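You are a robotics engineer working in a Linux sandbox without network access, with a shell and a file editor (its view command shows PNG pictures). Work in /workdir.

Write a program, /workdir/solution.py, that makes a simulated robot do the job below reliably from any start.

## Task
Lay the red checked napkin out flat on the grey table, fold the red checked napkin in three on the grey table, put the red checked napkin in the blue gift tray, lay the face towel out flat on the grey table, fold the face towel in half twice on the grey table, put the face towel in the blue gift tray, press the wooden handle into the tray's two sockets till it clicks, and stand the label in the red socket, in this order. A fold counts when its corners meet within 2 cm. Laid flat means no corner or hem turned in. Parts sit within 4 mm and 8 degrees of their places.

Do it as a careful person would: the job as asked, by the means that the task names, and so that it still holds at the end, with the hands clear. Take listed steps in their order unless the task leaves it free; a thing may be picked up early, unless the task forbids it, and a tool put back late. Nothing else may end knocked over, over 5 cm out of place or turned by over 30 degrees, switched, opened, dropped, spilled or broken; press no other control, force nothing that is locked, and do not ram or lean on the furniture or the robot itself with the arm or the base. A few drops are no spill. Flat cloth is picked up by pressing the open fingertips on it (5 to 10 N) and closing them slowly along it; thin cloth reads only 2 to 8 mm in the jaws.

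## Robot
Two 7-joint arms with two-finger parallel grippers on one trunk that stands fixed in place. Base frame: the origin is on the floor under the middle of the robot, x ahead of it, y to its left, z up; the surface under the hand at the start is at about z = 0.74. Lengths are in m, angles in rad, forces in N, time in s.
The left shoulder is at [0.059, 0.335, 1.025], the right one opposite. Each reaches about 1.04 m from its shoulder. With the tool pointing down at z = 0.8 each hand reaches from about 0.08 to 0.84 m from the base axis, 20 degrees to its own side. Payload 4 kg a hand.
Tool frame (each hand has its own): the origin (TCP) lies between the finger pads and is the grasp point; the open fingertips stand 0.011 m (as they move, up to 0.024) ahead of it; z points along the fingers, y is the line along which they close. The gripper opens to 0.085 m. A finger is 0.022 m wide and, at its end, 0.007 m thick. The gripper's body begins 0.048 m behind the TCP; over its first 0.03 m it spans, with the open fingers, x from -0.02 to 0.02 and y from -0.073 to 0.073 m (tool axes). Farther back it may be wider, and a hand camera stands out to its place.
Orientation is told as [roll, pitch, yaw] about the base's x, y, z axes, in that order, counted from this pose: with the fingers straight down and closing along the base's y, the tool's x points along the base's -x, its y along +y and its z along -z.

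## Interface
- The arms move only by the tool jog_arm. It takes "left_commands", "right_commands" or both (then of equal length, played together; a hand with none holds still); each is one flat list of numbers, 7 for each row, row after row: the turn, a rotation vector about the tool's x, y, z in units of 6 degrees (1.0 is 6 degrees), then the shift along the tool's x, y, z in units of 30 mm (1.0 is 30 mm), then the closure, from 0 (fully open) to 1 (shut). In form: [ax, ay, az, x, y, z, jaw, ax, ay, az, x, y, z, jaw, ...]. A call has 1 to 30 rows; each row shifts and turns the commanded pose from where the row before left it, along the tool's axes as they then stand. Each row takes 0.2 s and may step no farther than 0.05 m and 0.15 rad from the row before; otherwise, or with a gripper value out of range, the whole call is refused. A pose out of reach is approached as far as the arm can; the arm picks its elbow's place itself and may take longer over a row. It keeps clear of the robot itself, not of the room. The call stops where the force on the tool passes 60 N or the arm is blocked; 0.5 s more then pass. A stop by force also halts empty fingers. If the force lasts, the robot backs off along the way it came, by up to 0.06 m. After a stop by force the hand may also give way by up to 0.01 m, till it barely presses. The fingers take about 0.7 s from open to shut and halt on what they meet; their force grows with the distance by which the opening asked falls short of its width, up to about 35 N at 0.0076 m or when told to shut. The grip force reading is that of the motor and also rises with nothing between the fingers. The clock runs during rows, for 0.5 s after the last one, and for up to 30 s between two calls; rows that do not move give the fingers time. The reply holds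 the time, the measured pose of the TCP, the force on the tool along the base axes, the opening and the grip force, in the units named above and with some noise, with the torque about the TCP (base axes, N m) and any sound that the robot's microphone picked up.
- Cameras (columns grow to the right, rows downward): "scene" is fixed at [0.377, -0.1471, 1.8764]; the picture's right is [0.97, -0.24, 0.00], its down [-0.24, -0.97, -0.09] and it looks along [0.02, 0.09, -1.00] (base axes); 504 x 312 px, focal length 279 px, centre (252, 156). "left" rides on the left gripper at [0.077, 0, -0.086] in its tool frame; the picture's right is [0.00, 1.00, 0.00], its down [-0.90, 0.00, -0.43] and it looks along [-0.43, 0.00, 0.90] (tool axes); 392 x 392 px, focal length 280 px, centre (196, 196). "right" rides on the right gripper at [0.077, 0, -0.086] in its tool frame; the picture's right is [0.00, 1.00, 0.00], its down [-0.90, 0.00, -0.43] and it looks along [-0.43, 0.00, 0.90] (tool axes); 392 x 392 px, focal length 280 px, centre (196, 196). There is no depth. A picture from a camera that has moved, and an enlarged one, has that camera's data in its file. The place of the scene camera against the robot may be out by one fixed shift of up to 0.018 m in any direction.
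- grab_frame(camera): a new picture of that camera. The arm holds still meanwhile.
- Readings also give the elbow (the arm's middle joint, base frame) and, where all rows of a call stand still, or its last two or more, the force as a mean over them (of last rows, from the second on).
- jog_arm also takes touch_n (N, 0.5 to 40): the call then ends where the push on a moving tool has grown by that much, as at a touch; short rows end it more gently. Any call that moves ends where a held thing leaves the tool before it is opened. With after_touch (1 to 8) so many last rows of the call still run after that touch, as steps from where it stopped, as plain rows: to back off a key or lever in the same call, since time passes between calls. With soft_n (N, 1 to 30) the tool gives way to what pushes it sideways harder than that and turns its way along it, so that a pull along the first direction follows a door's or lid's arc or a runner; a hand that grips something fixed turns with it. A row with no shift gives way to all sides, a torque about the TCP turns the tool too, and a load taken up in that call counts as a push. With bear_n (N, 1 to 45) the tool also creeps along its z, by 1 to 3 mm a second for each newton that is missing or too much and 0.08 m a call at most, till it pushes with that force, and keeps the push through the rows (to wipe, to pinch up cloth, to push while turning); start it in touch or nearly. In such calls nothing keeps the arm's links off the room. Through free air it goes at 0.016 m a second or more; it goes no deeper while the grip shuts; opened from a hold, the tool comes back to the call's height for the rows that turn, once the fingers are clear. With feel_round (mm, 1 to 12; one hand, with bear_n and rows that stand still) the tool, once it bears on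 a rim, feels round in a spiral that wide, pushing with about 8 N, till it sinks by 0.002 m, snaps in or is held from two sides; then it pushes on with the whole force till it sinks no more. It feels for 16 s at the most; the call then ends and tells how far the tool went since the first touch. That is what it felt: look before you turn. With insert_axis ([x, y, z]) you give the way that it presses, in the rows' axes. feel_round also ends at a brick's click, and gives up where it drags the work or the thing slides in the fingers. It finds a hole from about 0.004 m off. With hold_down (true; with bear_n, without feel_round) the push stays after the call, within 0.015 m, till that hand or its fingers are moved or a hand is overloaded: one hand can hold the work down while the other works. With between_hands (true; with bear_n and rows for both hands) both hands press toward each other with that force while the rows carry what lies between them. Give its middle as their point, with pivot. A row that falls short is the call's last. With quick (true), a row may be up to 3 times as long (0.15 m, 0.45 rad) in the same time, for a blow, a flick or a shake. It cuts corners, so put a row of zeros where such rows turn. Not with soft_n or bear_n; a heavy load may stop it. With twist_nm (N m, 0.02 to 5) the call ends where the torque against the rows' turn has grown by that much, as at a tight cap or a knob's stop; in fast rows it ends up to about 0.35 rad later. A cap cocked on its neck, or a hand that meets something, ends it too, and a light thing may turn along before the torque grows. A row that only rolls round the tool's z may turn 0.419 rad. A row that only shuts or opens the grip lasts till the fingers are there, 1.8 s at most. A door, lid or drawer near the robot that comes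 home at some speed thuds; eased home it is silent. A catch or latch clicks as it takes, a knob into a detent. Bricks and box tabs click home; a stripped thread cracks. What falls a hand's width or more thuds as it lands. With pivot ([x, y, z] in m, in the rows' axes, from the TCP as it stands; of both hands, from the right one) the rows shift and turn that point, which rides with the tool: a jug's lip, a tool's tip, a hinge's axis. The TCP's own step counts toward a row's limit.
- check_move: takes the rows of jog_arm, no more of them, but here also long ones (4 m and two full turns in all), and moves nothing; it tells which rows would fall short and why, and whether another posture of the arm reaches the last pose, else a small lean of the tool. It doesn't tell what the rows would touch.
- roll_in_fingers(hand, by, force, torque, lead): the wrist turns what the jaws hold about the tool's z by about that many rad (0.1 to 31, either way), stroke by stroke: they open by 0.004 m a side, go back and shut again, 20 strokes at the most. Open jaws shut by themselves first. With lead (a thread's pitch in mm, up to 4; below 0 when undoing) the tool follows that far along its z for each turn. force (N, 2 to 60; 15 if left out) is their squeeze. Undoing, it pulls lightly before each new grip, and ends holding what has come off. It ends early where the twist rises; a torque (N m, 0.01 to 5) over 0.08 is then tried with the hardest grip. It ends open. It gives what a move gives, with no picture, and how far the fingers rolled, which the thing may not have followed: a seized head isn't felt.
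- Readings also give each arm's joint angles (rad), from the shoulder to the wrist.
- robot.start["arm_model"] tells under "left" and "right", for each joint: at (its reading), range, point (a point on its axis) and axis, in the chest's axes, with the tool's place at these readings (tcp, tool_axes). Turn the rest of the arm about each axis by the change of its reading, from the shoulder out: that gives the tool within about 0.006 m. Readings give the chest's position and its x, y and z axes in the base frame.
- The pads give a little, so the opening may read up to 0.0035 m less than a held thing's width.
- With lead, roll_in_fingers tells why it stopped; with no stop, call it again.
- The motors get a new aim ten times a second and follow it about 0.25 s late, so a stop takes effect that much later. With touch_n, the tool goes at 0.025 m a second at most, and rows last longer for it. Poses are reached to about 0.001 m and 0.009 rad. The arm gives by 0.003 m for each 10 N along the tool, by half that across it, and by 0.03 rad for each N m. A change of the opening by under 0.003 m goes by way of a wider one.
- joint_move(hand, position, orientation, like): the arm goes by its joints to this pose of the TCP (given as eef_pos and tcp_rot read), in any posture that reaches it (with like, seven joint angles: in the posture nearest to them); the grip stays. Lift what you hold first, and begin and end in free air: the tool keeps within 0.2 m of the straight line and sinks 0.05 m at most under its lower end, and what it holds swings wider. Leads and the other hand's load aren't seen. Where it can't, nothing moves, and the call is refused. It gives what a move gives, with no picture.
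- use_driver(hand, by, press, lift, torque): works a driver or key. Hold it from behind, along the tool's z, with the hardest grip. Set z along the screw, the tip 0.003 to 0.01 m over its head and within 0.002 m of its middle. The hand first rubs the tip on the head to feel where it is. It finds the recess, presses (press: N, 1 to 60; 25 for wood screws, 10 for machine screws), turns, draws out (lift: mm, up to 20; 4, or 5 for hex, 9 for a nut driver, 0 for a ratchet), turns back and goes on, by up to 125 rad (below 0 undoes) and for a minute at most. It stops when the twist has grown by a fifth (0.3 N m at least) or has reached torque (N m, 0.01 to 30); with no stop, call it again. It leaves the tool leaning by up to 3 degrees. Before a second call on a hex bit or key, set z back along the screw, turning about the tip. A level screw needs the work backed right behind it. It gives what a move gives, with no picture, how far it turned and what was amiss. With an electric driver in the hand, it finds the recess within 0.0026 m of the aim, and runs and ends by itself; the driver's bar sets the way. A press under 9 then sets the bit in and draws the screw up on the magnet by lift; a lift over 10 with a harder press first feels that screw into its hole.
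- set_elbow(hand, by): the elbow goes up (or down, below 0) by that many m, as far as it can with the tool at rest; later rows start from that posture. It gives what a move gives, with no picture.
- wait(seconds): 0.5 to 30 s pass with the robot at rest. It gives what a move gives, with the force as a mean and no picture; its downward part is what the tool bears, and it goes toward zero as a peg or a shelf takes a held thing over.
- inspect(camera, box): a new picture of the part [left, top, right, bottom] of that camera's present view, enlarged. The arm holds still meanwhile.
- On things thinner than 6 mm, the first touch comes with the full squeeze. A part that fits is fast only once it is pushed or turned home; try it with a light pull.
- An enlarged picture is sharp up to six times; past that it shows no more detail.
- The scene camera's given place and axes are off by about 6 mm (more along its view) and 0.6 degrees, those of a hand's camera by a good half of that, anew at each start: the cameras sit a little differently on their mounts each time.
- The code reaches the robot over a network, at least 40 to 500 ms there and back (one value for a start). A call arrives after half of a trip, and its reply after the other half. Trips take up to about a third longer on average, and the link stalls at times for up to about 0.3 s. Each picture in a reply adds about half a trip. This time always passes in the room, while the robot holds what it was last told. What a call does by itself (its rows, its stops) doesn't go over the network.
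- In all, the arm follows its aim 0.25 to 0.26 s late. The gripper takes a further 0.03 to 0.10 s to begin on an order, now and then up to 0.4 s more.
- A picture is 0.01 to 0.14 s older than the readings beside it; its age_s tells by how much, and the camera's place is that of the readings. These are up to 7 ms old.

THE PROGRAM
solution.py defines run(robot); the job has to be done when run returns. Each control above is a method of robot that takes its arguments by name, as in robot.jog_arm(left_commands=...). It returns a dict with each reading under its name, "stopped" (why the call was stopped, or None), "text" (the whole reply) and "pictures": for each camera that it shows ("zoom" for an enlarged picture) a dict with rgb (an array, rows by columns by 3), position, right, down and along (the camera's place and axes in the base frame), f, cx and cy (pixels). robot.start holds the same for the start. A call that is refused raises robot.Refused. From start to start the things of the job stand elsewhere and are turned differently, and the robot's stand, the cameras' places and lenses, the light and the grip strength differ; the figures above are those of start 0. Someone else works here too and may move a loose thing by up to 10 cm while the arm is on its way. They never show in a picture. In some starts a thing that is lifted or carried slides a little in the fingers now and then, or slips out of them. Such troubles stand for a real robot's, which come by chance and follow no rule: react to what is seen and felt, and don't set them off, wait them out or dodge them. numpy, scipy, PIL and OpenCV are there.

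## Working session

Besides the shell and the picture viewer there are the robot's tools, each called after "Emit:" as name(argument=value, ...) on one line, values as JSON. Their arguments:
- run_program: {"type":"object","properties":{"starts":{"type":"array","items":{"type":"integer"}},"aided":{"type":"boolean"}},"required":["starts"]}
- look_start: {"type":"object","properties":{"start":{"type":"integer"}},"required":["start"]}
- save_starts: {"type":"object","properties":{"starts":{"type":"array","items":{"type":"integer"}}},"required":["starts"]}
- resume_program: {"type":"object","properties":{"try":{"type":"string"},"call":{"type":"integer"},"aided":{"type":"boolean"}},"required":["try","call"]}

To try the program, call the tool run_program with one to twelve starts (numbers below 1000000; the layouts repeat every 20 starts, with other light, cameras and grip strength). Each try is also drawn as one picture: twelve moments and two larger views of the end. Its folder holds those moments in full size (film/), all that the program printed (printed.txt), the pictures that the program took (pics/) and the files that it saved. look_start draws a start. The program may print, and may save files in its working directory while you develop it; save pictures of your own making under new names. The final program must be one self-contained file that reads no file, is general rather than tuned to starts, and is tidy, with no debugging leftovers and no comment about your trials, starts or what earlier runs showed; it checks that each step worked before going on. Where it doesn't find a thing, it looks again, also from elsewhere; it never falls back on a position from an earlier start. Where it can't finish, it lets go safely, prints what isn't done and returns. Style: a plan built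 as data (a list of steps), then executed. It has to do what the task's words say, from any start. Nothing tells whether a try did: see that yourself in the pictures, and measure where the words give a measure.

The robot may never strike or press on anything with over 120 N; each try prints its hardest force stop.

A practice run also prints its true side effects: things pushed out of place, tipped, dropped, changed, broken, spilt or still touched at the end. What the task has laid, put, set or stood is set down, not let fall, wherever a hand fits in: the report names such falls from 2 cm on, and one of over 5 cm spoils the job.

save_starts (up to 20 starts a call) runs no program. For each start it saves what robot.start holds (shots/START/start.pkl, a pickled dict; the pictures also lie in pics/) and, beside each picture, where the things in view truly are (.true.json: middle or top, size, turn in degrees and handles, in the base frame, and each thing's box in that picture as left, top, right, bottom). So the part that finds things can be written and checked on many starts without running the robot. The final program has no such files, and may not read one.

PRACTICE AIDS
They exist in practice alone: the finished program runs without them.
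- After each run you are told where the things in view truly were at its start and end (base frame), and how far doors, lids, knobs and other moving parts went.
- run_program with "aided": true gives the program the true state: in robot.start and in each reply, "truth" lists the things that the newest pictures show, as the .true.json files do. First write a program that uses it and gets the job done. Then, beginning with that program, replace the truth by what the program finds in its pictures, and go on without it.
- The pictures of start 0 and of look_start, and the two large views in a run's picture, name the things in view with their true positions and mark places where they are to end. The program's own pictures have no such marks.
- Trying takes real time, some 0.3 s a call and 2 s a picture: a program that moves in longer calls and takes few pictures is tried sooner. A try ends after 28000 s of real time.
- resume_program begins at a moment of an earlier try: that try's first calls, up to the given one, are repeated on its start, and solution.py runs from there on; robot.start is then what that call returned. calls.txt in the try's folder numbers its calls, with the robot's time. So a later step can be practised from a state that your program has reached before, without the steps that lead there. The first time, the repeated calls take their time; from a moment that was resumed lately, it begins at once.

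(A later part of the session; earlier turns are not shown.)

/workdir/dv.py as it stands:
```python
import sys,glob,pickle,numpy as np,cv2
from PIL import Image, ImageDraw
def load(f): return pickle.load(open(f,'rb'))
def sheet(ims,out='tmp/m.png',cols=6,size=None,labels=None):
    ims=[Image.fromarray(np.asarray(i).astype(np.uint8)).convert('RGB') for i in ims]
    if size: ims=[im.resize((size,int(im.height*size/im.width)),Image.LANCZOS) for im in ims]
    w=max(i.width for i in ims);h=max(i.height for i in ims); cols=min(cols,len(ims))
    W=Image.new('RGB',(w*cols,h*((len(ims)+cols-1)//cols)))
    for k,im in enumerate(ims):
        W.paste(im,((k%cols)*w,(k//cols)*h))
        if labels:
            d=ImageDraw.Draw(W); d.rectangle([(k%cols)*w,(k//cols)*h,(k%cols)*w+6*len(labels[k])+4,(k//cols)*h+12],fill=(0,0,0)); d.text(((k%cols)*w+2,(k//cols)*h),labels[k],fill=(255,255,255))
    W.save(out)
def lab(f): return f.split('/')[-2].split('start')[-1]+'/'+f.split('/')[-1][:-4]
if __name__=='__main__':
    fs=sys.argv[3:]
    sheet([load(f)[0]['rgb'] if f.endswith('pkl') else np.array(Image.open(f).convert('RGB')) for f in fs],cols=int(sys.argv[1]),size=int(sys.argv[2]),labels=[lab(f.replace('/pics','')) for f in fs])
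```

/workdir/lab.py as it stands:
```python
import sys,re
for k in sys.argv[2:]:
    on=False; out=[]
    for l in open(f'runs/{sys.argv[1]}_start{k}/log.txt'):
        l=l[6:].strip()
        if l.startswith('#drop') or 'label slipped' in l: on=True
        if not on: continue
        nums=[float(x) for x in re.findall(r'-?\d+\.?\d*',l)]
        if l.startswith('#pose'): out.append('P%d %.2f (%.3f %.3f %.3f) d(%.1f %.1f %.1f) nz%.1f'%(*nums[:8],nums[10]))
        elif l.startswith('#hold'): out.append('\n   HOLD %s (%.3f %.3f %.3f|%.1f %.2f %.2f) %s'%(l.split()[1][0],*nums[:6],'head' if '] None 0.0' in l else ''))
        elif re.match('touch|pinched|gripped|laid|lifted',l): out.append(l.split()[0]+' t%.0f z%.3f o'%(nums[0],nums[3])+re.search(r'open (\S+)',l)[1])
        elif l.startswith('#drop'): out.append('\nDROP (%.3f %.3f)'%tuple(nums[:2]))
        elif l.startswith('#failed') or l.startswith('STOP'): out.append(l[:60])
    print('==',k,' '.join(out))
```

```bash
cd /workdir && python3 lab.py 034 0 1 2 3 4 5 6 7; cat t42.py; cat t43.py; cat ed.py
```

```text
== 0 #failed the label slipped out of the fingers P92 0.68 (0.414 0.014 0.743) d(0.1 -1.0 -0.0) nz1.0 P95 0.80 (0.415 0.014 0.744) d(0.1 -1.0 -0.0) nz1.0 
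   HOLD l (0.419 -0.034 0.764|1.6 -0.01 0.01)  touch t749 z0.767 o0.0232 pinched t752 z0.768 o0.0001 #failed the label is not to be picked up again P105 0.76 (0.413 0.012 0.751) d(0.1 -1.0 -0.1) nz1.0 P108 0.68 (0.414 0.006 0.749) d(0.1 -1.0 -0.1) nz1.0 
   HOLD l (0.423 -0.043 0.766|1.7 -0.08 0.22)  touch t798 z0.769 o0.0232 pinched t800 z0.769 o0.0001 #failed the label is not to be picked up again P118 0.72 (0.413 0.012 0.751) d(0.1 -1.0 -0.1) nz1.0 P121 0.82 (0.418 0.014 0.743) d(0.0 -1.0 -0.0) nz1.0 
   HOLD l (0.419 -0.034 0.764|1.6 -0.00 0.01)  touch t845 z0.765 o0.0229 pinched t853 z0.765 o0.0044 lifted t856 z0.865 o0.0044 gripped t875 z0.900 o0.0029
== 1 
DROP (0.410 -0.359) #failed the label slipped out of the fingers P87 0.72 (0.382 -0.263 0.749) d(-1.0 -0.0 -0.1) nz1.0 P90 0.86 (0.374 -0.263 0.743) d(-1.0 -0.0 0.0) nz1.0 
   HOLD l (0.308 -0.265 0.764|0.0 0.00 -0.00)  touch t630 z0.765 o0.0229 pinched t633 z0.765 o0.005 lifted t636 z0.866 o0.005 laid t648 z0.788 o0.005 P98 0.85 (0.401 -0.134 0.747) d(0.9 -0.0 0.4) nz0.9 P101 0.87 (0.402 -0.134 0.747) d(0.9 -0.0 0.4) nz0.9 
   HOLD l (0.462 -0.136 0.795|-0.0 -0.02 -0.01)  touch t684 z0.791 o0.0232 pinched t686 z0.791 o0.0046 lifted t689 z0.891 o0.0046 laid t694 z0.790 o0.0046 P108 0.83 (0.401 -0.132 0.747) d(0.9 -0.0 0.4) nz0.9 P111 0.87 (0.400 -0.136 0.748) d(0.9 0.0 0.5) nz0.9 
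   HOLD l (0.431 -0.134 0.790|0.1 -0.52 -0.01)  touch t736 z0.791 o0.0225 pinched t738 z0.791 o0.0 #failed the label is not to be picked up again P121 0.83 (0.401 -0.137 0.748) d(0.9 0.1 0.4) nz0.9 P124 0.86 (0.401 -0.133 0.748) d(0.9 -0.0 0.4) nz0.9 
   HOLD l (0.462 -0.135 0.794|-0.0 -0.00 0.04)  touch t776 z0.791 o0.0226 pinched t778 z0.791 o0.0045 lifted t782 z0.890 o0.0045 laid t786 z0.790 o0.0045 P131 0.82 (0.401 -0.134 0.747) d(0.9 -0.0 0.4) nz0.9 P134 0.86 (0.402 -0.129 0.749) d(0.9 -0.1 0.4) nz0.9 
   HOLD r (0.463 -0.137 0.795|-0.2 -0.00 -0.03)  touch t820 z0.791 o0.0226 pinched t828 z0.791 o0.0049 lifted t831 z0.891 o0.0049 laid t836 z0.790 o0.0049 P141 0.84 (0.407 -0.139 0.747) d(0.9 -0.0 0.4) nz0.9 P144 0.86 (0.407 -0.139 0.747) d(0.9 -0.0 0.4) nz0.9 
   HOLD l (0.442 -0.139 0.786|-0.0 -0.43 -0.03)  touch t876 z0.791 o0.0227 pinched t878 z0.792 o0.0002 #failed the label is not to be picked up again P154 0.84 (0.407 -0.138 0.747) d(0.9 -0.0 0.4) nz0.9 P157 0.86 (0.406 -0.138 0.747) d(0.9 -0.1 0.4) nz0.9
== 2 
DROP (0.365 -0.417) #failed the label slipped out of the fingers P74 0.75 (0.355 -0.471 0.750) d(0.4 0.9 0.0) nz0.9 P77 0.81 (0.359 -0.463 0.749) d(0.4 0.9 0.0) nz1.0 
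   HOLD r (0.378 -0.432 0.770|-2.0 0.01 -0.28)  touch t485 z0.773 o0.0232 pinched t488 z0.773 o0.0001 P84 0.76 (0.355 -0.473 0.750) d(0.4 0.9 0.0) nz1.0 P87 0.82 (0.355 -0.473 0.749) d(0.4 0.9 -0.0) nz1.0 
   HOLD r (0.375 -0.443 0.769|-2.0 -0.00 -0.27)  touch t528 z0.774 o0.0228 pinched t531 z0.774 o0.0 P94 0.75 (0.355 -0.473 0.750) d(0.4 0.9 0.0) nz0.9 P97 0.81 (0.355 -0.473 0.749) d(0.4 0.9 -0.0) nz1.0 
   HOLD r (0.374 -0.442 0.769|-1.9 -0.00 -0.27)  touch t571 z0.774 o0.0233 pinched t574 z0.774 o0.0 P104 0.75 (0.355 -0.473 0.749) d(0.3 0.9 0.0) nz1.0 P107 0.82 (0.356 -0.474 0.749) d(0.3 0.9 0.0) nz1.0 
   HOLD r (0.374 -0.442 0.769|-1.9 0.00 -0.29)  touch t614 z0.774 o0.023 pinched t617 z0.774 o0.0 P114 0.75 (0.356 -0.472 0.750) d(0.3 0.9 -0.0) nz0.9 P117 0.82 (0.357 -0.472 0.750) d(0.3 0.9 -0.0) nz1.0 
   HOLD r (0.374 -0.441 0.770|-1.9 -0.00 -0.31)  touch t658 z0.775 o0.0227 pinched t660 z0.774 o0.0 P124 0.76 (0.356 -0.472 0.750) d(0.3 0.9 -0.0) nz1.0 P127 0.82 (0.356 -0.473 0.749) d(0.3 1.0 0.0) nz1.0 
   HOLD r (0.373 -0.440 0.769|-1.9 0.00 -0.28)  touch t701 z0.774 o0.0234 pinched t703 z0.774 o0.0 #failed the label is not to be picked up again P134 0.76 (0.356 -0.473 0.749) d(0.3 1.0 -0.0) nz1.0 P137 0.83 (0.356 -0.473 0.748) d(0.3 1.0 -0.0) nz1.0 
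   HOLD r (0.379 -0.411 0.768|-1.8 -0.00 -0.23)  touch t745 z0.773 o0.0225 pinched t762 z0.773 o0.0047 lifted t765 z0.874 o0.0047 laid t775 z0.766 o0.0044 P144 0.80 (0.399 -0.127 0.743) d(1.0 0.0 -0.0) nz1.0 P147 0.84 (0.399 -0.121 0.743) d(1.0 -0.1 0.0) nz1.0 
   HOLD l (0.447 -0.124 0.764|-0.1 -0.00 -0.00)  touch t822 z0.764 o0.0227 pinched t824 z0.764 o0.0048 lifted t828 z0.865 o0.0048 gripped t844 z0.900 o0.0048
== 3 
DROP (0.410 -0.394) #failed the label slipped out of the fingers P60 0.73 (0.479 -0.418 0.767) d(-0.9 0.3 -0.3) nz0.9 P63 0.75 (0.479 -0.418 0.769) d(-0.9 0.3 -0.3) nz0.9 
   HOLD r (0.441 -0.403 0.780|-0.3 -0.26 -0.12)  touch t453 z0.777 o0.0228 pinched t465 z0.777 o0.0051 lifted t468 z0.877 o0.0051 laid t481 z0.765 o0.0051 P70 0.74 (0.400 -0.126 0.743) d(1.0 -0.0 -0.0) nz1.0 P73 0.81 (0.400 -0.124 0.743) d(1.0 -0.1 -0.0) nz1.0 
   HOLD l (0.448 -0.128 0.764|-0.1 0.00 -0.00)  touch t526 z0.765 o0.023 pinched t528 z0.765 o0.0046 lifted t532 z0.865 o0.0046 gripped t547 z0.900 o0.0026 
DROP (0.410 -0.351) #failed the label slipped out of the fingers P85 0.72 (0.346 -0.357 0.748) d(0.9 0.4 -0.0) nz1.0 P88 0.79 (0.346 -0.356 0.748) d(0.9 0.4 -0.0) nz1.0 
   HOLD r (0.388 -0.353 0.762|-3.0 0.28 -0.79)  touch t611 z0.774 o0.0232 pinched t614 z0.774 o0.0 P95 0.71 (0.346 -0.358 0.747) d(0.9 0.4 -0.0) nz1.0 P98 0.78 (0.346 -0.357 0.748) d(0.9 0.4 -0.0) nz1.0 
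   HOLD r (0.377 -0.358 0.761|-3.0 0.26 -0.74)  P105 0.72 (0.346 -0.357 0.748) d(0.9 0.4 -0.0) nz1.0 P108 0.79 (0.346 -0.356 0.749) d(0.9 0.4 -0.0) nz1.0 
   HOLD r (0.374 -0.349 0.767|-2.8 0.35 -0.24)  touch t694 z0.777 o0.0232 pinched t696 z0.777 o0.0 P115 0.69 (0.346 -0.357 0.748) d(0.9 0.4 -0.0) nz1.0 P118 0.77 (0.346 -0.356 0.748) d(0.9 0.4 -0.0) nz1.0 
   HOLD r (0.384 -0.345 0.767|-2.8 0.37 -0.25)  touch t738 z0.774 o0.0233 pinched t740 z0.774 o0.0 P125 0.70 (0.346 -0.355 0.747) d(0.9 0.4 -0.0) nz1.0 P128 0.76 (0.346 -0.354 0.748) d(0.9 0.4 -0.0) nz1.0 
   HOLD r (0.388 -0.351 0.762|-3.0 0.28 -0.77)  P135 0.72 (0.346 -0.352 0.748) d(0.9 0.4 -0.0) nz1.0 P138 0.76 (0.346 -0.352 0.748) d(0.9 0.4 -0.0) nz1.0 
   HOLD r (0.388 -0.348 0.761|-3.0 0.27 -0.75)  #failed the label is not to be picked up again P145 0.71 (0.347 -0.350 0.748) d(0.9 0.4 -0.1) nz1.0 P148 0.79 (0.347 -0.350 0.749) d(0.9 0.4 -0.0) nz1.0 
   HOLD r (0.389 -0.347 0.762|-3.0 0.26 -0.79)  P155 0.71 (0.347 -0.349 0.743) d(0.9 0.4 0.0) nz1.0 P158 0.72 (0.347 -0.349 0.753) d(0.9 0.4 -0.1) nz0.9 
   HOLD r (0.379 -0.349 0.765|-3.0 0.19 -0.69)  touch t902 z0.778 o0.0228 pinched t905 z0.778 o0.0
== 4 
DROP (0.410 -0.372) #failed the label slipped out of the fingers P58 0.74 (0.350 -0.361 0.750) d(1.0 0.0 -0.0) nz1.0 P61 0.80 (0.350 -0.361 0.749) d(1.0 0.0 -0.0) nz1.0 
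   HOLD r (0.409 -0.365 0.766|-3.2 0.35 -0.29)  touch t439 z0.774 o0.0234 pinched t441 z0.774 o0.0 P69 0.73 (0.350 -0.361 0.749) d(1.0 0.1 -0.0) nz1.0 P72 0.80 (0.350 -0.361 0.749) d(1.0 0.1 -0.0) nz1.0 
   HOLD r (0.409 -0.360 0.767|-3.1 0.37 -0.30)  touch t488 z0.774 o0.0231 pinched t491 z0.774 o0.0001 P79 0.72 (0.351 -0.362 0.747) d(1.0 0.1 -0.0) nz1.0 P82 0.80 (0.350 -0.361 0.749) d(1.0 0.1 -0.0) nz1.0 
   HOLD r (0.409 -0.359 0.767|-3.1 0.36 -0.28)  touch t538 z0.775 o0.0229 pinched t541 z0.774 o0.0 P89 0.72 (0.351 -0.361 0.747) d(1.0 0.2 -0.0) nz1.0 P92 0.80 (0.351 -0.361 0.748) d(1.0 0.2 -0.0) nz1.0 
   HOLD r (0.409 -0.355 0.767|-3.1 0.37 -0.25)  touch t588 z0.773 o0.0232 STOP stopped in row 6 (right hand): the held thing left the  pinched t590 z0.773 o0.0 P99 0.73 (0.352 -0.361 0.748) d(1.0 0.2 -0.0) nz1.0 P102 0.80 (0.352 -0.361 0.749) d(1.0 0.2 -0.0) nz1.0 
   HOLD r (0.393 -0.357 0.767|-3.0 0.37 -0.28)  touch t637 z0.773 o0.0233 pinched t639 z0.773 o0.0002 P109 0.73 (0.352 -0.361 0.749) d(1.0 0.3 -0.0) nz1.0 P112 0.80 (0.352 -0.360 0.749) d(1.0 0.3 -0.0) nz1.0 
   HOLD r (0.392 -0.354 0.767|-3.0 0.37 -0.26)  touch t686 z0.774 o0.023 pinched t688 z0.774 o0.0 #failed the label is not to be picked up again P119 0.73 (0.352 -0.360 0.748) d(1.0 0.3 -0.0) nz1.0 P122 0.80 (0.352 -0.360 0.749) d(1.0 0.3 -0.0) nz1.0 
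   HOLD r (0.392 -0.353 0.767|-3.0 0.36 -0.28)  touch t737 z0.774 o0.0235 pinched t740 z0.774 o0.0 P129 0.73 (0.353 -0.360 0.749) d(1.0 0.3 -0.0) nz1.0 P132 0.80 (0.352 -0.360 0.749) d(1.0 0.3 -0.0) nz1.0 
   HOLD r (0.381 -0.356 0.767|-2.9 0.36 -0.26)  touch t786 z0.777 o0.0226 pinched t789 z0.777 o0.0 P139 0.72 (0.352 -0.360 0.748) d(1.0 0.3 -0.0) nz1.0 P142 0.80 (0.352 -0.360 0.748) d(1.0 0.3 -0.0) nz1.0 
   HOLD r (0.392 -0.352 0.767|-2.9 0.37 -0.25)  touch t835 z0.774 o0.0229 pinched t838 z0.774 o0.0 P149 0.73 (0.352 -0.360 0.749) d(1.0 0.3 -0.0) nz1.0 P152 0.80 (0.352 -0.360 0.749) d(1.0 0.3 -0.0) nz1.0 
   HOLD r (0.381 -0.356 0.767|-2.9 0.36 -0.27)  touch t884 z0.777 o0.0231 pinched t887 z0.777 o0.0001
== 5 
DROP (0.410 -0.426) #failed the label slipped out of the fingers P63 0.85 (0.374 -0.394 0.750) d(0.9 0.4 -0.1) nz1.0 P66 0.84 (0.367 -0.393 0.745) d(0.9 0.3 0.0) nz1.0 
   HOLD r (0.408 -0.389 0.763|-3.0 0.36 -0.60)  touch t562 z0.775 o0.0229 pinched t565 z0.775 o0.0003 P73 0.86 (0.374 -0.393 0.743) d(0.9 0.4 0.0) nz1.0 P76 0.84 (0.368 -0.392 0.744) d(0.9 0.3 0.0) nz1.0 
   HOLD r (0.422 -0.373 0.765|-2.8 0.42 -0.04)  touch t611 z0.772 o0.0234 pinched t618 z0.772 o0.0045 lifted t622 z0.871 o0.0045 #failed the label slipped out of the fingers P83 0.84 (0.413 -0.131 0.743) d(1.0 0.0 -0.0) nz1.0 P86 0.86 (0.406 -0.126 0.743) d(1.0 -0.0 -0.0) nz1.0 
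   HOLD l (0.454 -0.127 0.764|-0.0 0.00 -0.01)  touch t683 z0.765 o0.0228 pinched t685 z0.765 o0.0 #failed the label is not to be picked up again P96 0.87 (0.432 -0.069 0.743) d(0.9 0.3 -0.0) nz1.0 P99 0.86 (0.424 -0.066 0.743) d(1.0 0.2 0.0) nz1.0 
   HOLD l (0.471 -0.055 0.764|0.2 -0.00 0.00)  touch t736 z0.765 o0.0229 pinched t744 z0.765 o0.0045 lifted t747 z0.866 o0.0045 gripped t762 z0.902 o0.003
== 6 
DROP (0.410 -0.353) #failed the label slipped out of the fingers P31 0.82 (0.342 -0.359 0.743) d(1.0 0.0 0.0) nz1.0 P34 0.85 (0.336 -0.358 0.751) d(1.0 -0.0 -0.1) nz0.9 
   HOLD r (0.372 -0.372 0.765|-3.2 -0.07 -0.72)  touch t191 z0.774 o0.0226 pinched t193 z0.774 o0.0 P41 0.81 (0.336 -0.356 0.749) d(1.0 -0.0 -0.1) nz1.0 P44 0.84 (0.336 -0.356 0.751) d(1.0 -0.0 -0.1) nz0.9 
   HOLD r (0.373 -0.362 0.769|-3.2 -0.06 -0.21)  touch t237 z0.773 o0.0229 pinched t239 z0.773 o0.0001 P51 0.79 (0.336 -0.356 0.750) d(1.0 -0.0 -0.1) nz1.0 P54 0.83 (0.336 -0.356 0.750) d(1.0 -0.0 -0.0) nz1.0 
   HOLD r (0.372 -0.362 0.769|-3.2 -0.04 -0.21)  touch t283 z0.771 o0.0233 pinched t286 z0.771 o0.0001 P61 0.79 (0.337 -0.356 0.750) d(1.0 -0.0 -0.1) nz1.0 P64 0.83 (0.336 -0.356 0.749) d(1.0 -0.0 -0.0) nz1.0 
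   HOLD r (0.372 -0.362 0.769|-3.2 -0.00 -0.27)  touch t330 z0.771 o0.0233 STOP stopped in row 6 (right hand): the held thing left the  pinched t333 z0.771 o0.0 P71 0.78 (0.337 -0.356 0.750) d(1.0 -0.0 -0.1) nz1.0 P74 0.83 (0.336 -0.356 0.750) d(1.0 -0.0 -0.0) nz1.0 
   HOLD r (0.372 -0.362 0.769|-3.2 -0.04 -0.24)  touch t376 z0.771 o0.023 STOP stopped in row 6 (right hand): the held thing left the  pinched t379 z0.771 o0.0 P81 0.77 (0.336 -0.356 0.753) d(1.0 -0.0 -0.1) nz0.9 P84 0.83 (0.336 -0.356 0.749) d(1.0 -0.0 -0.0) nz1.0 
   HOLD r (0.372 -0.362 0.769|-3.2 -0.01 -0.24)  touch t423 z0.771 o0.0227 pinched t426 z0.771 o0.0 #failed the label is not to be picked up again P91 0.79 (0.340 -0.357 0.743) d(1.0 0.0 0.0) nz1.0 P94 0.83 (0.335 -0.356 0.750) d(1.0 -0.0 -0.0) nz1.0 
   HOLD r (0.372 -0.362 0.769|-3.2 -0.04 -0.23)  touch t472 z0.774 o0.0227 pinched t474 z0.774 o0.0 P101 0.78 (0.337 -0.356 0.743) d(1.0 -0.0 0.0) nz1.0 P104 0.83 (0.336 -0.356 0.748) d(1.0 -0.0 -0.0) nz1.0 
   HOLD r (0.372 -0.363 0.768|-3.2 -0.02 -0.30)  touch t517 z0.772 o0.023 pinched t519 z0.772 o0.0 P111 0.79 (0.336 -0.355 0.751) d(1.0 -0.0 -0.1) nz0.9 P114 0.83 (0.335 -0.355 0.750) d(1.0 -0.0 -0.0) nz1.0 
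   HOLD r (0.372 -0.362 0.768|-3.2 -0.04 -0.25)  touch t563 z0.772 o0.0229 pinched t566 z0.772 o0.0001 P121 0.78 (0.336 -0.356 0.750) d(1.0 0.0 -0.1) nz1.0 P124 0.83 (0.335 -0.356 0.750) d(1.0 0.0 -0.0) nz1.0 
   HOLD r (0.372 -0.362 0.769|-3.1 -0.04 -0.30)  touch t610 z0.772 o0.0231 pinched t612 z0.772 o0.0 P131 0.78 (0.337 -0.356 0.749) d(1.0 0.0 -0.1) nz1.0 P134 0.83 (0.336 -0.356 0.749) d(1.0 0.0 -0.0) nz1.0 
   HOLD r (0.372 -0.360 0.768|-3.1 -0.04 -0.25)  touch t656 z0.772 o0.0228 pinched t659 z0.772 o0.0 P141 0.78 (0.336 -0.356 0.751) d(1.0 0.0 -0.1) nz1.0 P144 0.83 (0.336 -0.356 0.749) d(1.0 0.0 -0.0) nz1.0 
   HOLD r (0.372 -0.360 0.768|-3.1 -0.03 -0.26)  touch t702 z0.772 o0.0232 pinched t705 z0.772 o0.0 #failed the label is not to be picked up again P151 0.77 (0.336 -0.355 0.750) d(1.0 0.0 -0.1) nz1.0 P154 0.83 (0.336 -0.355 0.749) d(1.0 0.0 -0.0) nz1.0 
   HOLD r (0.373 -0.360 0.768|-3.1 -0.05 -0.26)  touch t750 z0.772 o0.0229 pinched t752 z0.772 o0.0001 P161 0.77 (0.336 -0.356 0.751) d(1.0 0.0 -0.1) nz1.0 P164 0.83 (0.335 -0.356 0.751) d(1.0 0.0 -0.1) nz1.0 
   HOLD r (0.395 -0.359 0.765|-3.2 0.30 -0.31)  touch t795 z0.773 o0.0231 pinched t798 z0.773 o0.0 P171 0.77 (0.336 -0.356 0.751) d(1.0 0.0 -0.1) nz0.9 P174 0.83 (0.336 -0.355 0.749) d(1.0 0.0 -0.1) nz1.0 #failed no hand can get at the label P181 0.78 (0.336 -0.356 0.753) d(1.0 0.0 -0.1) nz0.9 P184 0.83 (0.335 -0.356 0.750) d(1.0 0.0 -0.0) nz1.0 #failed no hand can get at the label P191 0.77 (0.337 -0.356 0.750) d(1.0 0.0 -0.1) nz1.0 P194 0.83 (0.335 -0.356 0.751) d(1.0 0.0 -0.1) nz0.9 
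   HOLD r (0.394 -0.360 0.766|-3.2 0.32 -0.34)  touch t891 z0.774 o0.0227 pinched t894 z0.774 o0.0
== 7 
DROP (0.410 -0.332) #failed the label slipped out of the fingers P40 0.71 (0.414 -0.241 0.753) d(0.0 -0.0 1.0) nz0.0 P43 0.89 (0.414 -0.240 0.752) d(0.0 -0.0 1.0) nz0.0 
   HOLD l (0.400 -0.240 0.815|-0.1 -0.78 0.02)  touch t289 z0.811 o0.0231 pinched t292 z0.811 o0.005 lifted t296 z0.911 o0.005 laid t304 z0.771 o0.005 P50 0.82 (0.402 -0.123 0.743) d(1.0 -0.0 0.0) nz1.0 P53 0.85 (0.402 -0.122 0.744) d(1.0 -0.0 -0.0) nz1.0 
   HOLD l (0.450 -0.122 0.764|-0.0 0.01 -0.02)  touch t354 z0.766 o0.0231 pinched t361 z0.766 o0.0048 lifted t365 z0.866 o0.0048 gripped t381 z0.900 o0.0031 
DROP (0.359 -0.412) #failed the label slipped out of the fingers P65 0.77 (0.370 -0.387 0.748) d(1.0 -0.3 -0.0) nz1.0 P68 0.79 (0.372 -0.384 0.746) d(0.9 -0.4 -0.0) nz1.0 
   HOLD r (0.406 -0.397 0.767|-0.4 0.00 -0.01)  touch t458 z0.768 o0.0231 pinched t461 z0.771 o0.0001 P75 0.78 (0.372 -0.383 0.748) d(0.9 -0.3 -0.0) nz1.0 P78 0.79 (0.374 -0.381 0.745) d(0.9 -0.4 0.0) nz1.0 
   HOLD r (0.418 -0.399 0.766|-0.4 -0.02 0.00)  touch t503 z0.768 o0.0233 pinched t505 z0.768 o0.0049 lifted t509 z0.868 o0.0049 #failed the label slipped out of the fingers P85 0.81 (0.403 -0.122 0.743) d(1.0 -0.0 0.0) nz1.0 P88 0.84 (0.402 -0.121 0.743) d(1.0 -0.1 -0.0) nz1.0 
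   HOLD l (0.450 -0.124 0.764|-0.1 0.00 -0.00)  touch t569 z0.765 o0.0235 pinched t572 z0.768 o0.0001 #failed the label is not to be picked up again P98 0.81 (0.403 -0.127 0.743) d(1.0 0.0 -0.0) nz1.0 P101 0.85 (0.403 -0.126 0.743) d(1.0 0.0 0.0) nz1.0 
   HOLD l (0.451 -0.126 0.764|0.0 -0.00 -0.00)  touch t629 z0.765 o0.0232 pinched t636 z0.765 o0.0048 lifted t640 z0.865 o0.0048 gripped t656 z0.898 o0.0028 
DROP (0.410 -0.371) #failed the label slipped out of the fingers P113 0.82 (0.476 -0.349 0.744) d(-0.9 -0.4 0.1) nz1.0 P116 0.81 (0.481 -0.347 0.751) d(-0.9 -0.4 -0.1) nz1.0 
   HOLD r (0.414 -0.384 0.762|-2.8 0.48 -0.32)  touch t727 z0.774 o0.0227 pinched t730 z0.774 o0.0 P123 0.81 (0.477 -0.349 0.743) d(-0.9 -0.4 0.0) nz1.0 P126 0.81 (0.481 -0.346 0.751) d(-0.9 -0.4 -0.1) nz1.0 
   HOLD r (0.415 -0.384 0.762|-2.8 0.48 -0.33)  touch t777 z0.774 o0.0225 pinched t780 z0.774 o0.0003 P133 0.82 (0.477 -0.348 0.743) d(-0.9 -0.4 0.0) nz1.0 P136 0.81 (0.481 -0.346 0.750) d(-0.9 -0.4 -0.1) nz1.0 
   HOLD r (0.415 -0.383 0.762|-2.8 0.47 -0.29)  touch t826 z0.773 o0.0226 pinched t829 z0.773 o0.0001 P143 0.81 (0.485 -0.344 0.749) d(-0.9 -0.4 -0.1) nz1.0 P146 0.81 (0.484 -0.344 0.751) d(-0.9 -0.4 -0.1) nz1.0 
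   HOLD r (0.419 -0.382 0.762|-2.8 0.48 -0.32)  touch t875 z0.774 o0.0235 pinched t878 z0.774 o0.0 P153 0.81 (0.481 -0.346 0.743) d(-0.9 -0.4 0.0) nz1.0 P156 0.81 (0.485 -0.343 0.752) d(-0.9 -0.4 -0.1) nz0.9
import sol,pickle,types,time,os
from sol import *
os.chdir('/tmp')
s=pickle.load(open('/workdir/shots/0/start.pkl','rb'))
W=Worker(types.SimpleNamespace(start=s)); W.lane=-0.125; T=Things(W)
tray=Block((0.5,-0.415),0,*TRAY_SIZE); holder=Block((0.61,-0.11),QUARTER,*HOLDER_SIZE); blocks=W.blocks
for side in (1, -1):
    blocks["tray side", side] = Block(tray.at(0, side * (tray.width / 2 - 0.005)), tray.angle, tray.length, 0.01, tray.top)
    blocks["tray end", side] = Block(tray.at(side * (tray.length / 2 - 0.005)), tray.angle, 0.01, tray.width, tray.top)
    blocks["socket", side] = Block(tray.at(0, side * HANDLE_SPAN / 2), tray.angle, 0.02, 0.026, SOCKET_TOP)
blocks['holder']=holder
T.find_tray=lambda:tray; T.find_holder=lambda:holder
np.set_printoptions(precision=3,suppress=True)
for part,cs in ((LABEL,[(0.41,-0.35,0.746),(0.45,-0.4,0.765),(0.47,-0.4,0.765),(0.36,-0.34,0.746),(0.44,-0.125,0.743),(0.41,-0.3,0.743)]),(HANDLE,[(0.44,-0.125,0.743),(0.5,-0.41,0.8),(0.45,-0.41,0.77)])):
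  P=Fitting(T,part)
  for c in cs:
    for a in (0,0.8,1.57,3.14,-1.57):
        axes=np.column_stack([np.r_[heading(a - QUARTER), 0], DOWN, np.r_[heading(a), 0]]); o=np.array(c)-axes[:,2]*part.length/2; P.at=np.array(c[:2])
        t=time.time()
        try: h=P.best_hold(axes,o); print(part.name,c,a,h.hand,h.pose,round(h.slant,2),h.offer is not None,round(time.time()-t,2))
        except StepFailed as e: print(c,a,e)
import re,sys,os
from sol import *
from dv import sheet
ims=[];labs=[]
for k in (0,1,2,161,164,167):
    d=f'runs/034_start{k}'; ns=[int(x) for x in re.findall(r'#top (\d+)',open(d+'/log.txt').read())][:2]
    for n,z in zip(ns,(0.746,0.749)):
        v,r=load_view(f'{d}/v{n:03d}.pkl')
        m=Map(v,z,(0.3,0.7),(-0.55,0.06)); o=Outline(m,napkin_mask(m)); lo,hi=o.ring.min(0)-0.045,o.ring.max(0)+0.045
        m=Map(v,z,(lo[0],hi[0]),(lo[1],hi[1])); o=Outline(m,napkin_mask(m))
        im=np.clip(m.rgb,0,255).astype(np.uint8); im=cv2.resize(im,None,fx=2,fy=2,interpolation=cv2.INTER_CUBIC)
        for p in o.ring[::2]: cv2.circle(im,tuple(int(round(x*2+0.5)) for x in m.cell(p)[::-1]),0,(0,0,0))
        if im.shape[0]<im.shape[1]: im=np.rot90(im)
        ims.append(im[50:-50,50:-50]); labs.append(f'{k} '+' '.join('%.0f'%(x*1000) for x in sorted(e.length for e in o.edges())))
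sheet(ims,cols=6,labels=labs)
def sub(f, a, b, n=1):
    s=open(f).read(); assert a in s, (f,a[:60]); open(f,'w').write(s.replace(a,b,n))
def between(f, a, b, new):
    s=open(f).read(); i=s.index(a); j=s.index(b,i) if b else len(s); open(f,'w').write(s[:i]+new+s[j:])
```

```bash
cd /workdir && cat src/20_view.py src/30_outline.py
```

```text
# -------------------------------------------------------------------- vision

TABLE_Z = 0.74
TABLE_X, TABLE_Y = (0.28, 0.93), (-0.74, 0.54)
CELL = 0.001                                  # m for each cell of a map


def tones_of(rgb):
    """For each pixel how red it is against green, how yellow against blue, and how light, all as logarithms."""
    red, green, blue = np.moveaxis(np.log(cv2.GaussianBlur(rgb, (0, 0), 0.8) + 4), -1, 0)
    return np.stack([red - green, green - blue, green], -1)


class View:
    """A picture with its camera."""

    def __init__(self, picture):
        self.rgb = np.asarray(picture["rgb"], np.float32)
        self.eye = np.array(picture["position"], float)
        self.axes = Rotation.from_matrix(np.column_stack([picture[k] for k in ("right", "down", "along")])).as_matrix()
        self.f = picture["f"]
        self.centre = np.array([picture["cx"], picture["cy"]]) - 0.5
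        self.free = np.ones(self.rgb.shape[:2], np.uint8)

    def remounted(self, error):
        view = copy.copy(self)
        view.eye = self.eye + self.axes @ error[:3]
        view.axes = self.axes @ Rotation.from_rotvec(error[3:]).as_matrix()
        return view

    def blank_fingers(self, tool, opening):
        """Marks the pixels that the camera's own gripper covers."""
        for side in (1, -1):
            points = [(x, side * y, z) for x, z, ys in ((0.013, tip_reach(opening) + 0.001, (-0.002, 0.010)),
                                                        (-0.013, tip_reach(opening) + 0.001, (-0.002, 0.010)),
                                                        (0.016, -0.035, (-0.006, 0.035)), (0.022, -0.07, (-0.06, 0.05)),
                                                        (-0.022, -0.07, (-0.06, 0.05)))
                      for y in opening / 2 + np.array(ys)]
            pixels = self.project(tool[:3] + np.array(points) @ axes_of(tool).T)
            cv2.fillConvexPoly(self.free, cv2.convexHull(np.clip(pixels, -5000, 5000).astype(np.int32)), 0)

    def project(self, points):
        local = (np.asarray(points, float) - self.eye) @ self.axes
        return self.centre + self.f * local[..., :2] / np.maximum(local[..., 2:], 1e-6)

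    def ray(self, pixels):
        flat = (np.asarray(pixels, float) - self.centre) / self.f
        return np.concatenate([flat, np.ones(flat.shape[:-1] + (1,))], -1) @ self.axes.T

    def on_level(self, pixels, z):
        ray = self.ray(pixels)
        return (self.eye + ray * (z - self.eye[2]) / ray[..., 2:])[..., :2]


class Map:
    """A view laid out on a level plane: rows run along the base's x, columns along its y. Tones are told against the table's grey."""

    def __init__(self, view, z, xs=TABLE_X, ys=TABLE_Y):
        self.view, self.z = view, z
        self.origin = np.array([xs[0], ys[0]])
        x, y = np.meshgrid(np.arange(xs[0], xs[1], CELL), np.arange(ys[0], ys[1], CELL), indexing="ij")
        pixels = view.project(np.stack([x, y, np.full_like(x, z)], -1)).astype(np.float32)
        self.seen = cv2.remap(view.free, pixels[..., 0], pixels[..., 1], cv2.INTER_NEAREST) > 0
        self.rgb = cv2.remap(view.rgb, pixels[..., 0], pixels[..., 1], cv2.INTER_LINEAR, borderMode=cv2.BORDER_REPLICATE)
        tones = tones_of(self.rgb)
        x, y = (e + (v - e) * (view.eye[2] - TABLE_Z) / (view.eye[2] - z) for v, e in zip((x, y), view.eye))
        self.over_table = self.seen & (x > TABLE_X[0]) & (x < TABLE_X[1]) & (y > TABLE_Y[0]) & (y < TABLE_Y[1])
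        self.red, self.yellow, self.light = np.moveaxis(tones - grey_of(tones[self.over_table]), -1, 0)

    def place(self, cells):
        return self.origin + CELL * np.asarray(cells, float)

    def cell(self, xy):
        return (np.asarray(xy, float) - self.origin) / CELL


def grey_of(tones):
    """The table's colour: the most frequent light grey among these tones, with its median brightness."""
    tones = tones[(tones[:, 2] > 4.2) & (np.abs(tones[:, :2]).max(-1) < 0.25)][::7]
    if len(tones) < 20:
        return np.array([0.0, 0.0, 5.0])
    middle = np.median(tones, axis=0)
    for reach in (0.08, 0.05, 0.03, 0.03):
        near = np.linalg.norm(tones[:, :2] - middle[:2], axis=1) < reach
        if near.any():
            middle = np.median(tones[near], axis=0)
    return middle


# ------------------------------------------------------------ cloth outlines

Bite = namedtuple("Bite", "at inward")        # a point of the rim, and the way into the cloth
FLAT_WITHIN = 0.0085                          # how far the rim of a flat cloth may stray from a square


def grown(mask, radius):
    return cv2.distanceTransform((~mask).astype(np.uint8), cv2.DIST_L2, 5) * CELL <= radius


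def closed(mask, radius):
    return ~grown(~grown(mask, radius), radius)


def opened(mask, radius):
    return grown(~grown(~mask, radius), radius)


def largest(mask, weight=None):
    """The connected patch that holds the most of `weight`."""
    count, labels = cv2.connectedComponents(mask.astype(np.uint8))
    sums = np.bincount(labels[mask if weight is None else mask & weight], minlength=max(count, 2))
    return labels == 1 + np.argmax(sums[1:])


def mat_colours(m):
    green = (m.red < -0.07) & (m.yellow > 0.04)
    blue = (m.red < -0.12) & (m.yellow < -0.15)
    return opened(green & m.seen, 0.002), opened(blue & m.seen, 0.002)


def brighter_than_table(m, away):
    """How much lighter each cell is than the bare table round about it; `away` are the cells that may be table."""
    bare = (away & m.seen & (np.abs(m.red) < 0.04) & (np.abs(m.yellow) < 0.04)).astype(np.float32)
    return m.light - cv2.blur(m.light * bare, (61, 61)) / (cv2.blur(bare, (61, 61)) + 1e-4)


def napkin_mask(m):
    red = opened(m.seen & (m.red > 0.16) & (m.yellow < np.minimum(0.26, m.red * 0.8)) & (m.yellow > -0.1) & (m.light > -1.6), 0.0015)
    body = largest(closed(red, 0.009))
    green, blue = mat_colours(m)
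    bright = np.clip(brighter_than_table(m, ~grown(body, 0.008)), 0, 0.3)
    cream = (m.red + m.yellow + 0.4 * bright > 0.105) & (m.yellow < m.red + 0.4 * bright - 0.01) & (m.yellow < 0.26)
    cream &= grown(body, 0.017) & ~grown(green | blue, 0.012) & m.seen & (m.yellow > 0)
    cloth = ndimage.binary_fill_holes(largest(opened(closed(body | cream, 0.002), 0.002), body))
    return largest(cloth & grown(opened(cloth, 0.0055) | body, 0.002), body)


def towel_mask(m):
    yellow = m.seen & (m.yellow > 0.42) & (m.red > -0.02) & (m.light > -1.6)
    body = largest(opened(yellow & (m.red < 0.38 * m.yellow), 0.009))
    return ndimage.binary_fill_holes(largest(opened(grown(body, 0.006) & yellow, 0.0015), body))


class Corner:
    """A point of an outline, with the straight stretches that leave it."""

    def __init__(self, ring, index):
        self.ways, self.runs = [], []
        middles = []
        for step in (1, -1):
            side = np.roll(ring, -index, axis=0)[::step] if step > 0 else np.roll(ring[::-1], index + 1, axis=0)
            run = straight_run(side[:len(ring) // 2])
            near = side[4:max(min(run, 40), 14)]
            way = np.linalg.svd(near - near.mean(0))[2][0]
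            self.ways.append(way * np.sign(way @ (near[-1] - side[0])))
            self.runs.append(side[:run + 1].copy())
            middles.append(near.mean(0))
        self.angle = float(np.arccos(np.clip(self.ways[0] @ self.ways[1], -1, 1)))
        self.inward = unit(left_of(self.ways[0]) - left_of(self.ways[1]) + self.ways[0] + self.ways[1])
        self.at = ring[index]
        along = np.linalg.lstsq(np.column_stack([self.ways[0], -self.ways[1]]), middles[1] - middles[0], rcond=None)[0]
        crossing = middles[0] + along[0] * self.ways[0]
        self.blunt = float(np.linalg.norm(crossing - self.at))
        if self.blunt < 0.006:
            self.at = crossing
        self.lengths = [float(np.linalg.norm(run[-1] - self.at)) for run in self.runs]
        self.squareness = float(np.exp(-((self.angle - QUARTER) / 0.33) ** 2 - (self.blunt / 0.009) ** 2)
                                * min(1.0, min(self.lengths) / 0.04))


def straight_run(points):
    """How many of these points follow the first one in a nearly straight line."""
    best = 10
    for end in range(12, len(points), 2):
        chord = points[end] - points[0]
        off = np.abs((points[:end] - points[0]) @ left_of(unit(chord))).max()
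        if off < 0.003 + 0.028 * np.linalg.norm(chord):
            best = end
        elif off > 0.016:
            break
    reach = (points[:best + 1] - points[0]) @ unit(points[max(best - 12, 6)] - points[0])
    bends = np.diff(reach[::3]) < 0.0018
    late = np.flatnonzero(bends[-5:])
    return best if not len(late) or best < 20 else 3 * (len(bends) - 5 + late[0])


class Outline:
    """The rim of a cloth seen from above: a ring of points one millimetre apart, running anticlockwise."""

    def __init__(self, m, mask):
        self.map, self.mask = m, mask
        self.area = mask.sum() * CELL ** 2
        contour = max(cv2.findContours(mask.astype(np.uint8), cv2.RETR_EXTERNAL, cv2.CHAIN_APPROX_NONE)[0], key=len)
        ring = ndimage.gaussian_filter1d(m.place(contour[:, 0, ::-1]), 1.2, axis=0, mode="wrap")
        if np.sum(ring[:, 0] * np.roll(ring[:, 1], -1) - ring[:, 1] * np.roll(ring[:, 0], -1)) < 0:
            ring = ring[::-1]
        loop = np.vstack([ring, ring[:1]])
        arc = np.r_[0, np.cumsum(np.linalg.norm(np.diff(loop, axis=0), axis=1))]
        self.ring = np.column_stack([np.interp(np.arange(0, arc[-1], 0.001), arc, c) for c in loop.T])
        self.middle = m.place(np.argwhere(mask).mean(0))
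        self.whole = not (grown(mask, 0.004) & ~m.seen).any() and not (mask[[0, -1]].any() or mask[:, [0, -1]].any())
        turn = (self.turning(9) + self.turning(20)) / 2
        peaks = np.flatnonzero((turn == ndimage.maximum_filter1d(turn, 31, mode="wrap")) & (turn > 0.6))
        self.corners = [Corner(self.ring, i) for i in peaks]

    def along_checks(self, start, way, length, inward):
        """From 0 to 1: how well the check pattern beside this stretch of the rim runs along with it."""
        along, across = np.meshgrid(np.arange(0.004, length - 0.003, 0.001), np.arange(0.003, 0.024, 0.001))
        cells = self.map.cell(start + along[..., None] * way + across[..., None] * inward)
        red = ndimage.gaussian_filter(ndimage.map_coordinates(self.map.red, np.moveaxis(cells, -1, 0), order=1), 0.5)
        slope = np.gradient(red, axis=1) + 1j * np.gradient(red, axis=0)
        fit = (np.abs(slope) ** 2 * np.cos(4 * np.angle(slope))).sum() / ((np.abs(slope) ** 2).sum() + 1e-9)
        return float(np.clip((fit - 0.08) / 0.25, 0.05, 1))

    def turning(self, span):
        back, on = self.ring - np.roll(self.ring, span, axis=0), np.roll(self.ring, -span, axis=0) - self.ring
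        return np.arctan2(back[:, 0] * on[:, 1] - back[:, 1] * on[:, 0], (back * on).sum(1))

    def edges(self):
        """The four sides of the rectangle that fits the outline best, anticlockwise."""
        box = cv2.boxPoints(cv2.minAreaRect((self.ring * 1000).astype(np.float32))).astype(float) / 1000
        if left_of(box[1] - box[0]) @ (box[2] - box[1]) < 0:
            box = box[::-1]
        lines = []
        for a, b in zip(box, np.roll(box, -1, axis=0)):
            way, length = unit(b - a), np.linalg.norm(b - a)
            along = np.linspace(0.12, 0.88, 40) * length
            beside = np.abs((self.ring - a) @ way - along[:, None]) < 0.0015
            depth = np.where(beside, (self.ring - a) @ left_of(way), 0.3).min(1)
            slope, offset = 0.0, np.median(depth)
            for reach in (0.012, 0.006, 0.003):
                fits = np.abs(depth - offset - slope * along) < reach
                if fits.sum() > 12:
                    slope = np.clip(np.polyfit(along[fits], depth[fits], 1)[0], -0.3, 0.3)
                    offset = np.mean(depth[fits] - slope * along[fits])
            lines.append((a + offset * left_of(way), unit(way + slope * left_of(way))))
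        corners = [p + u * np.linalg.solve(np.column_stack([u, -v]), q - p)[0] for (p, u), (q, v) in zip(lines, lines[-1:] + lines)]
        return [Edge(a, b, self.ring) for a, b in zip(corners, corners[1:] + corners)]

    def edge(self, outward):
        return min(self.edges(), key=lambda e: e.inward @ outward)

    def covers(self, points):
        return ndimage.map_coordinates(self.mask, self.map.cell(points).T, order=0).all()

    def top_face(self):
        """The rim of the top layer of a plain cloth, found by the sharp lines that edges draw."""
        light = np.log(self.map.rgb[..., :2].sum(-1) + 8)
        sharp = np.abs(ndimage.gaussian_filter(light, 0.8) - ndimage.gaussian_filter(light, 2.5))
        lines = sharp > max(0.04, 6 * np.median(sharp[self.mask]))
        return Outline(self.map, ndimage.binary_fill_holes(grown(largest(opened(self.mask & ~grown(lines, 0.001), 0.004)), 0.004)))

    def tucks(self):
        """Where a corner or a stretch of hem is turned in: the place where it should lie, and the nearest point of the rim."""
        edges = self.edges()
        places = [e.ends[0] for e in edges] + [e.worst for e in edges if np.linalg.norm(e.worst - e.middle) < 0.35 * e.length]
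        pairs = [(p, self.ring[np.linalg.norm(self.ring - p, axis=1).argmin()]) for p in places]
        return [(a, b) for a, b in pairs if FLAT_WITHIN <= np.linalg.norm(b - a) < 0.05 and (b - a) @ (self.middle - a) > 0]


class Edge:
    """A side of a cloth that lies as a rectangle; `fault` tells how far the rim strays from it."""

    def __init__(self, a, b, ring):
        self.ends, self.middle = (a, b), (a + b) / 2
        self.length, self.way = float(np.linalg.norm(b - a)), unit(b - a)
        self.inward = left_of(self.way)
        points = np.linspace(a, b, 60)
        misses = np.linalg.norm(points[:, None] - ring, axis=-1).min(1)
        self.fault, self.worst = float(misses.max()), points[misses.argmax()]

    def bites(self, insets):
        first, last = np.broadcast_to(insets, 2)
        return [Bite(self.ends[0] + self.way * first, self.inward), Bite(self.ends[1] - self.way * last, self.inward)]
```

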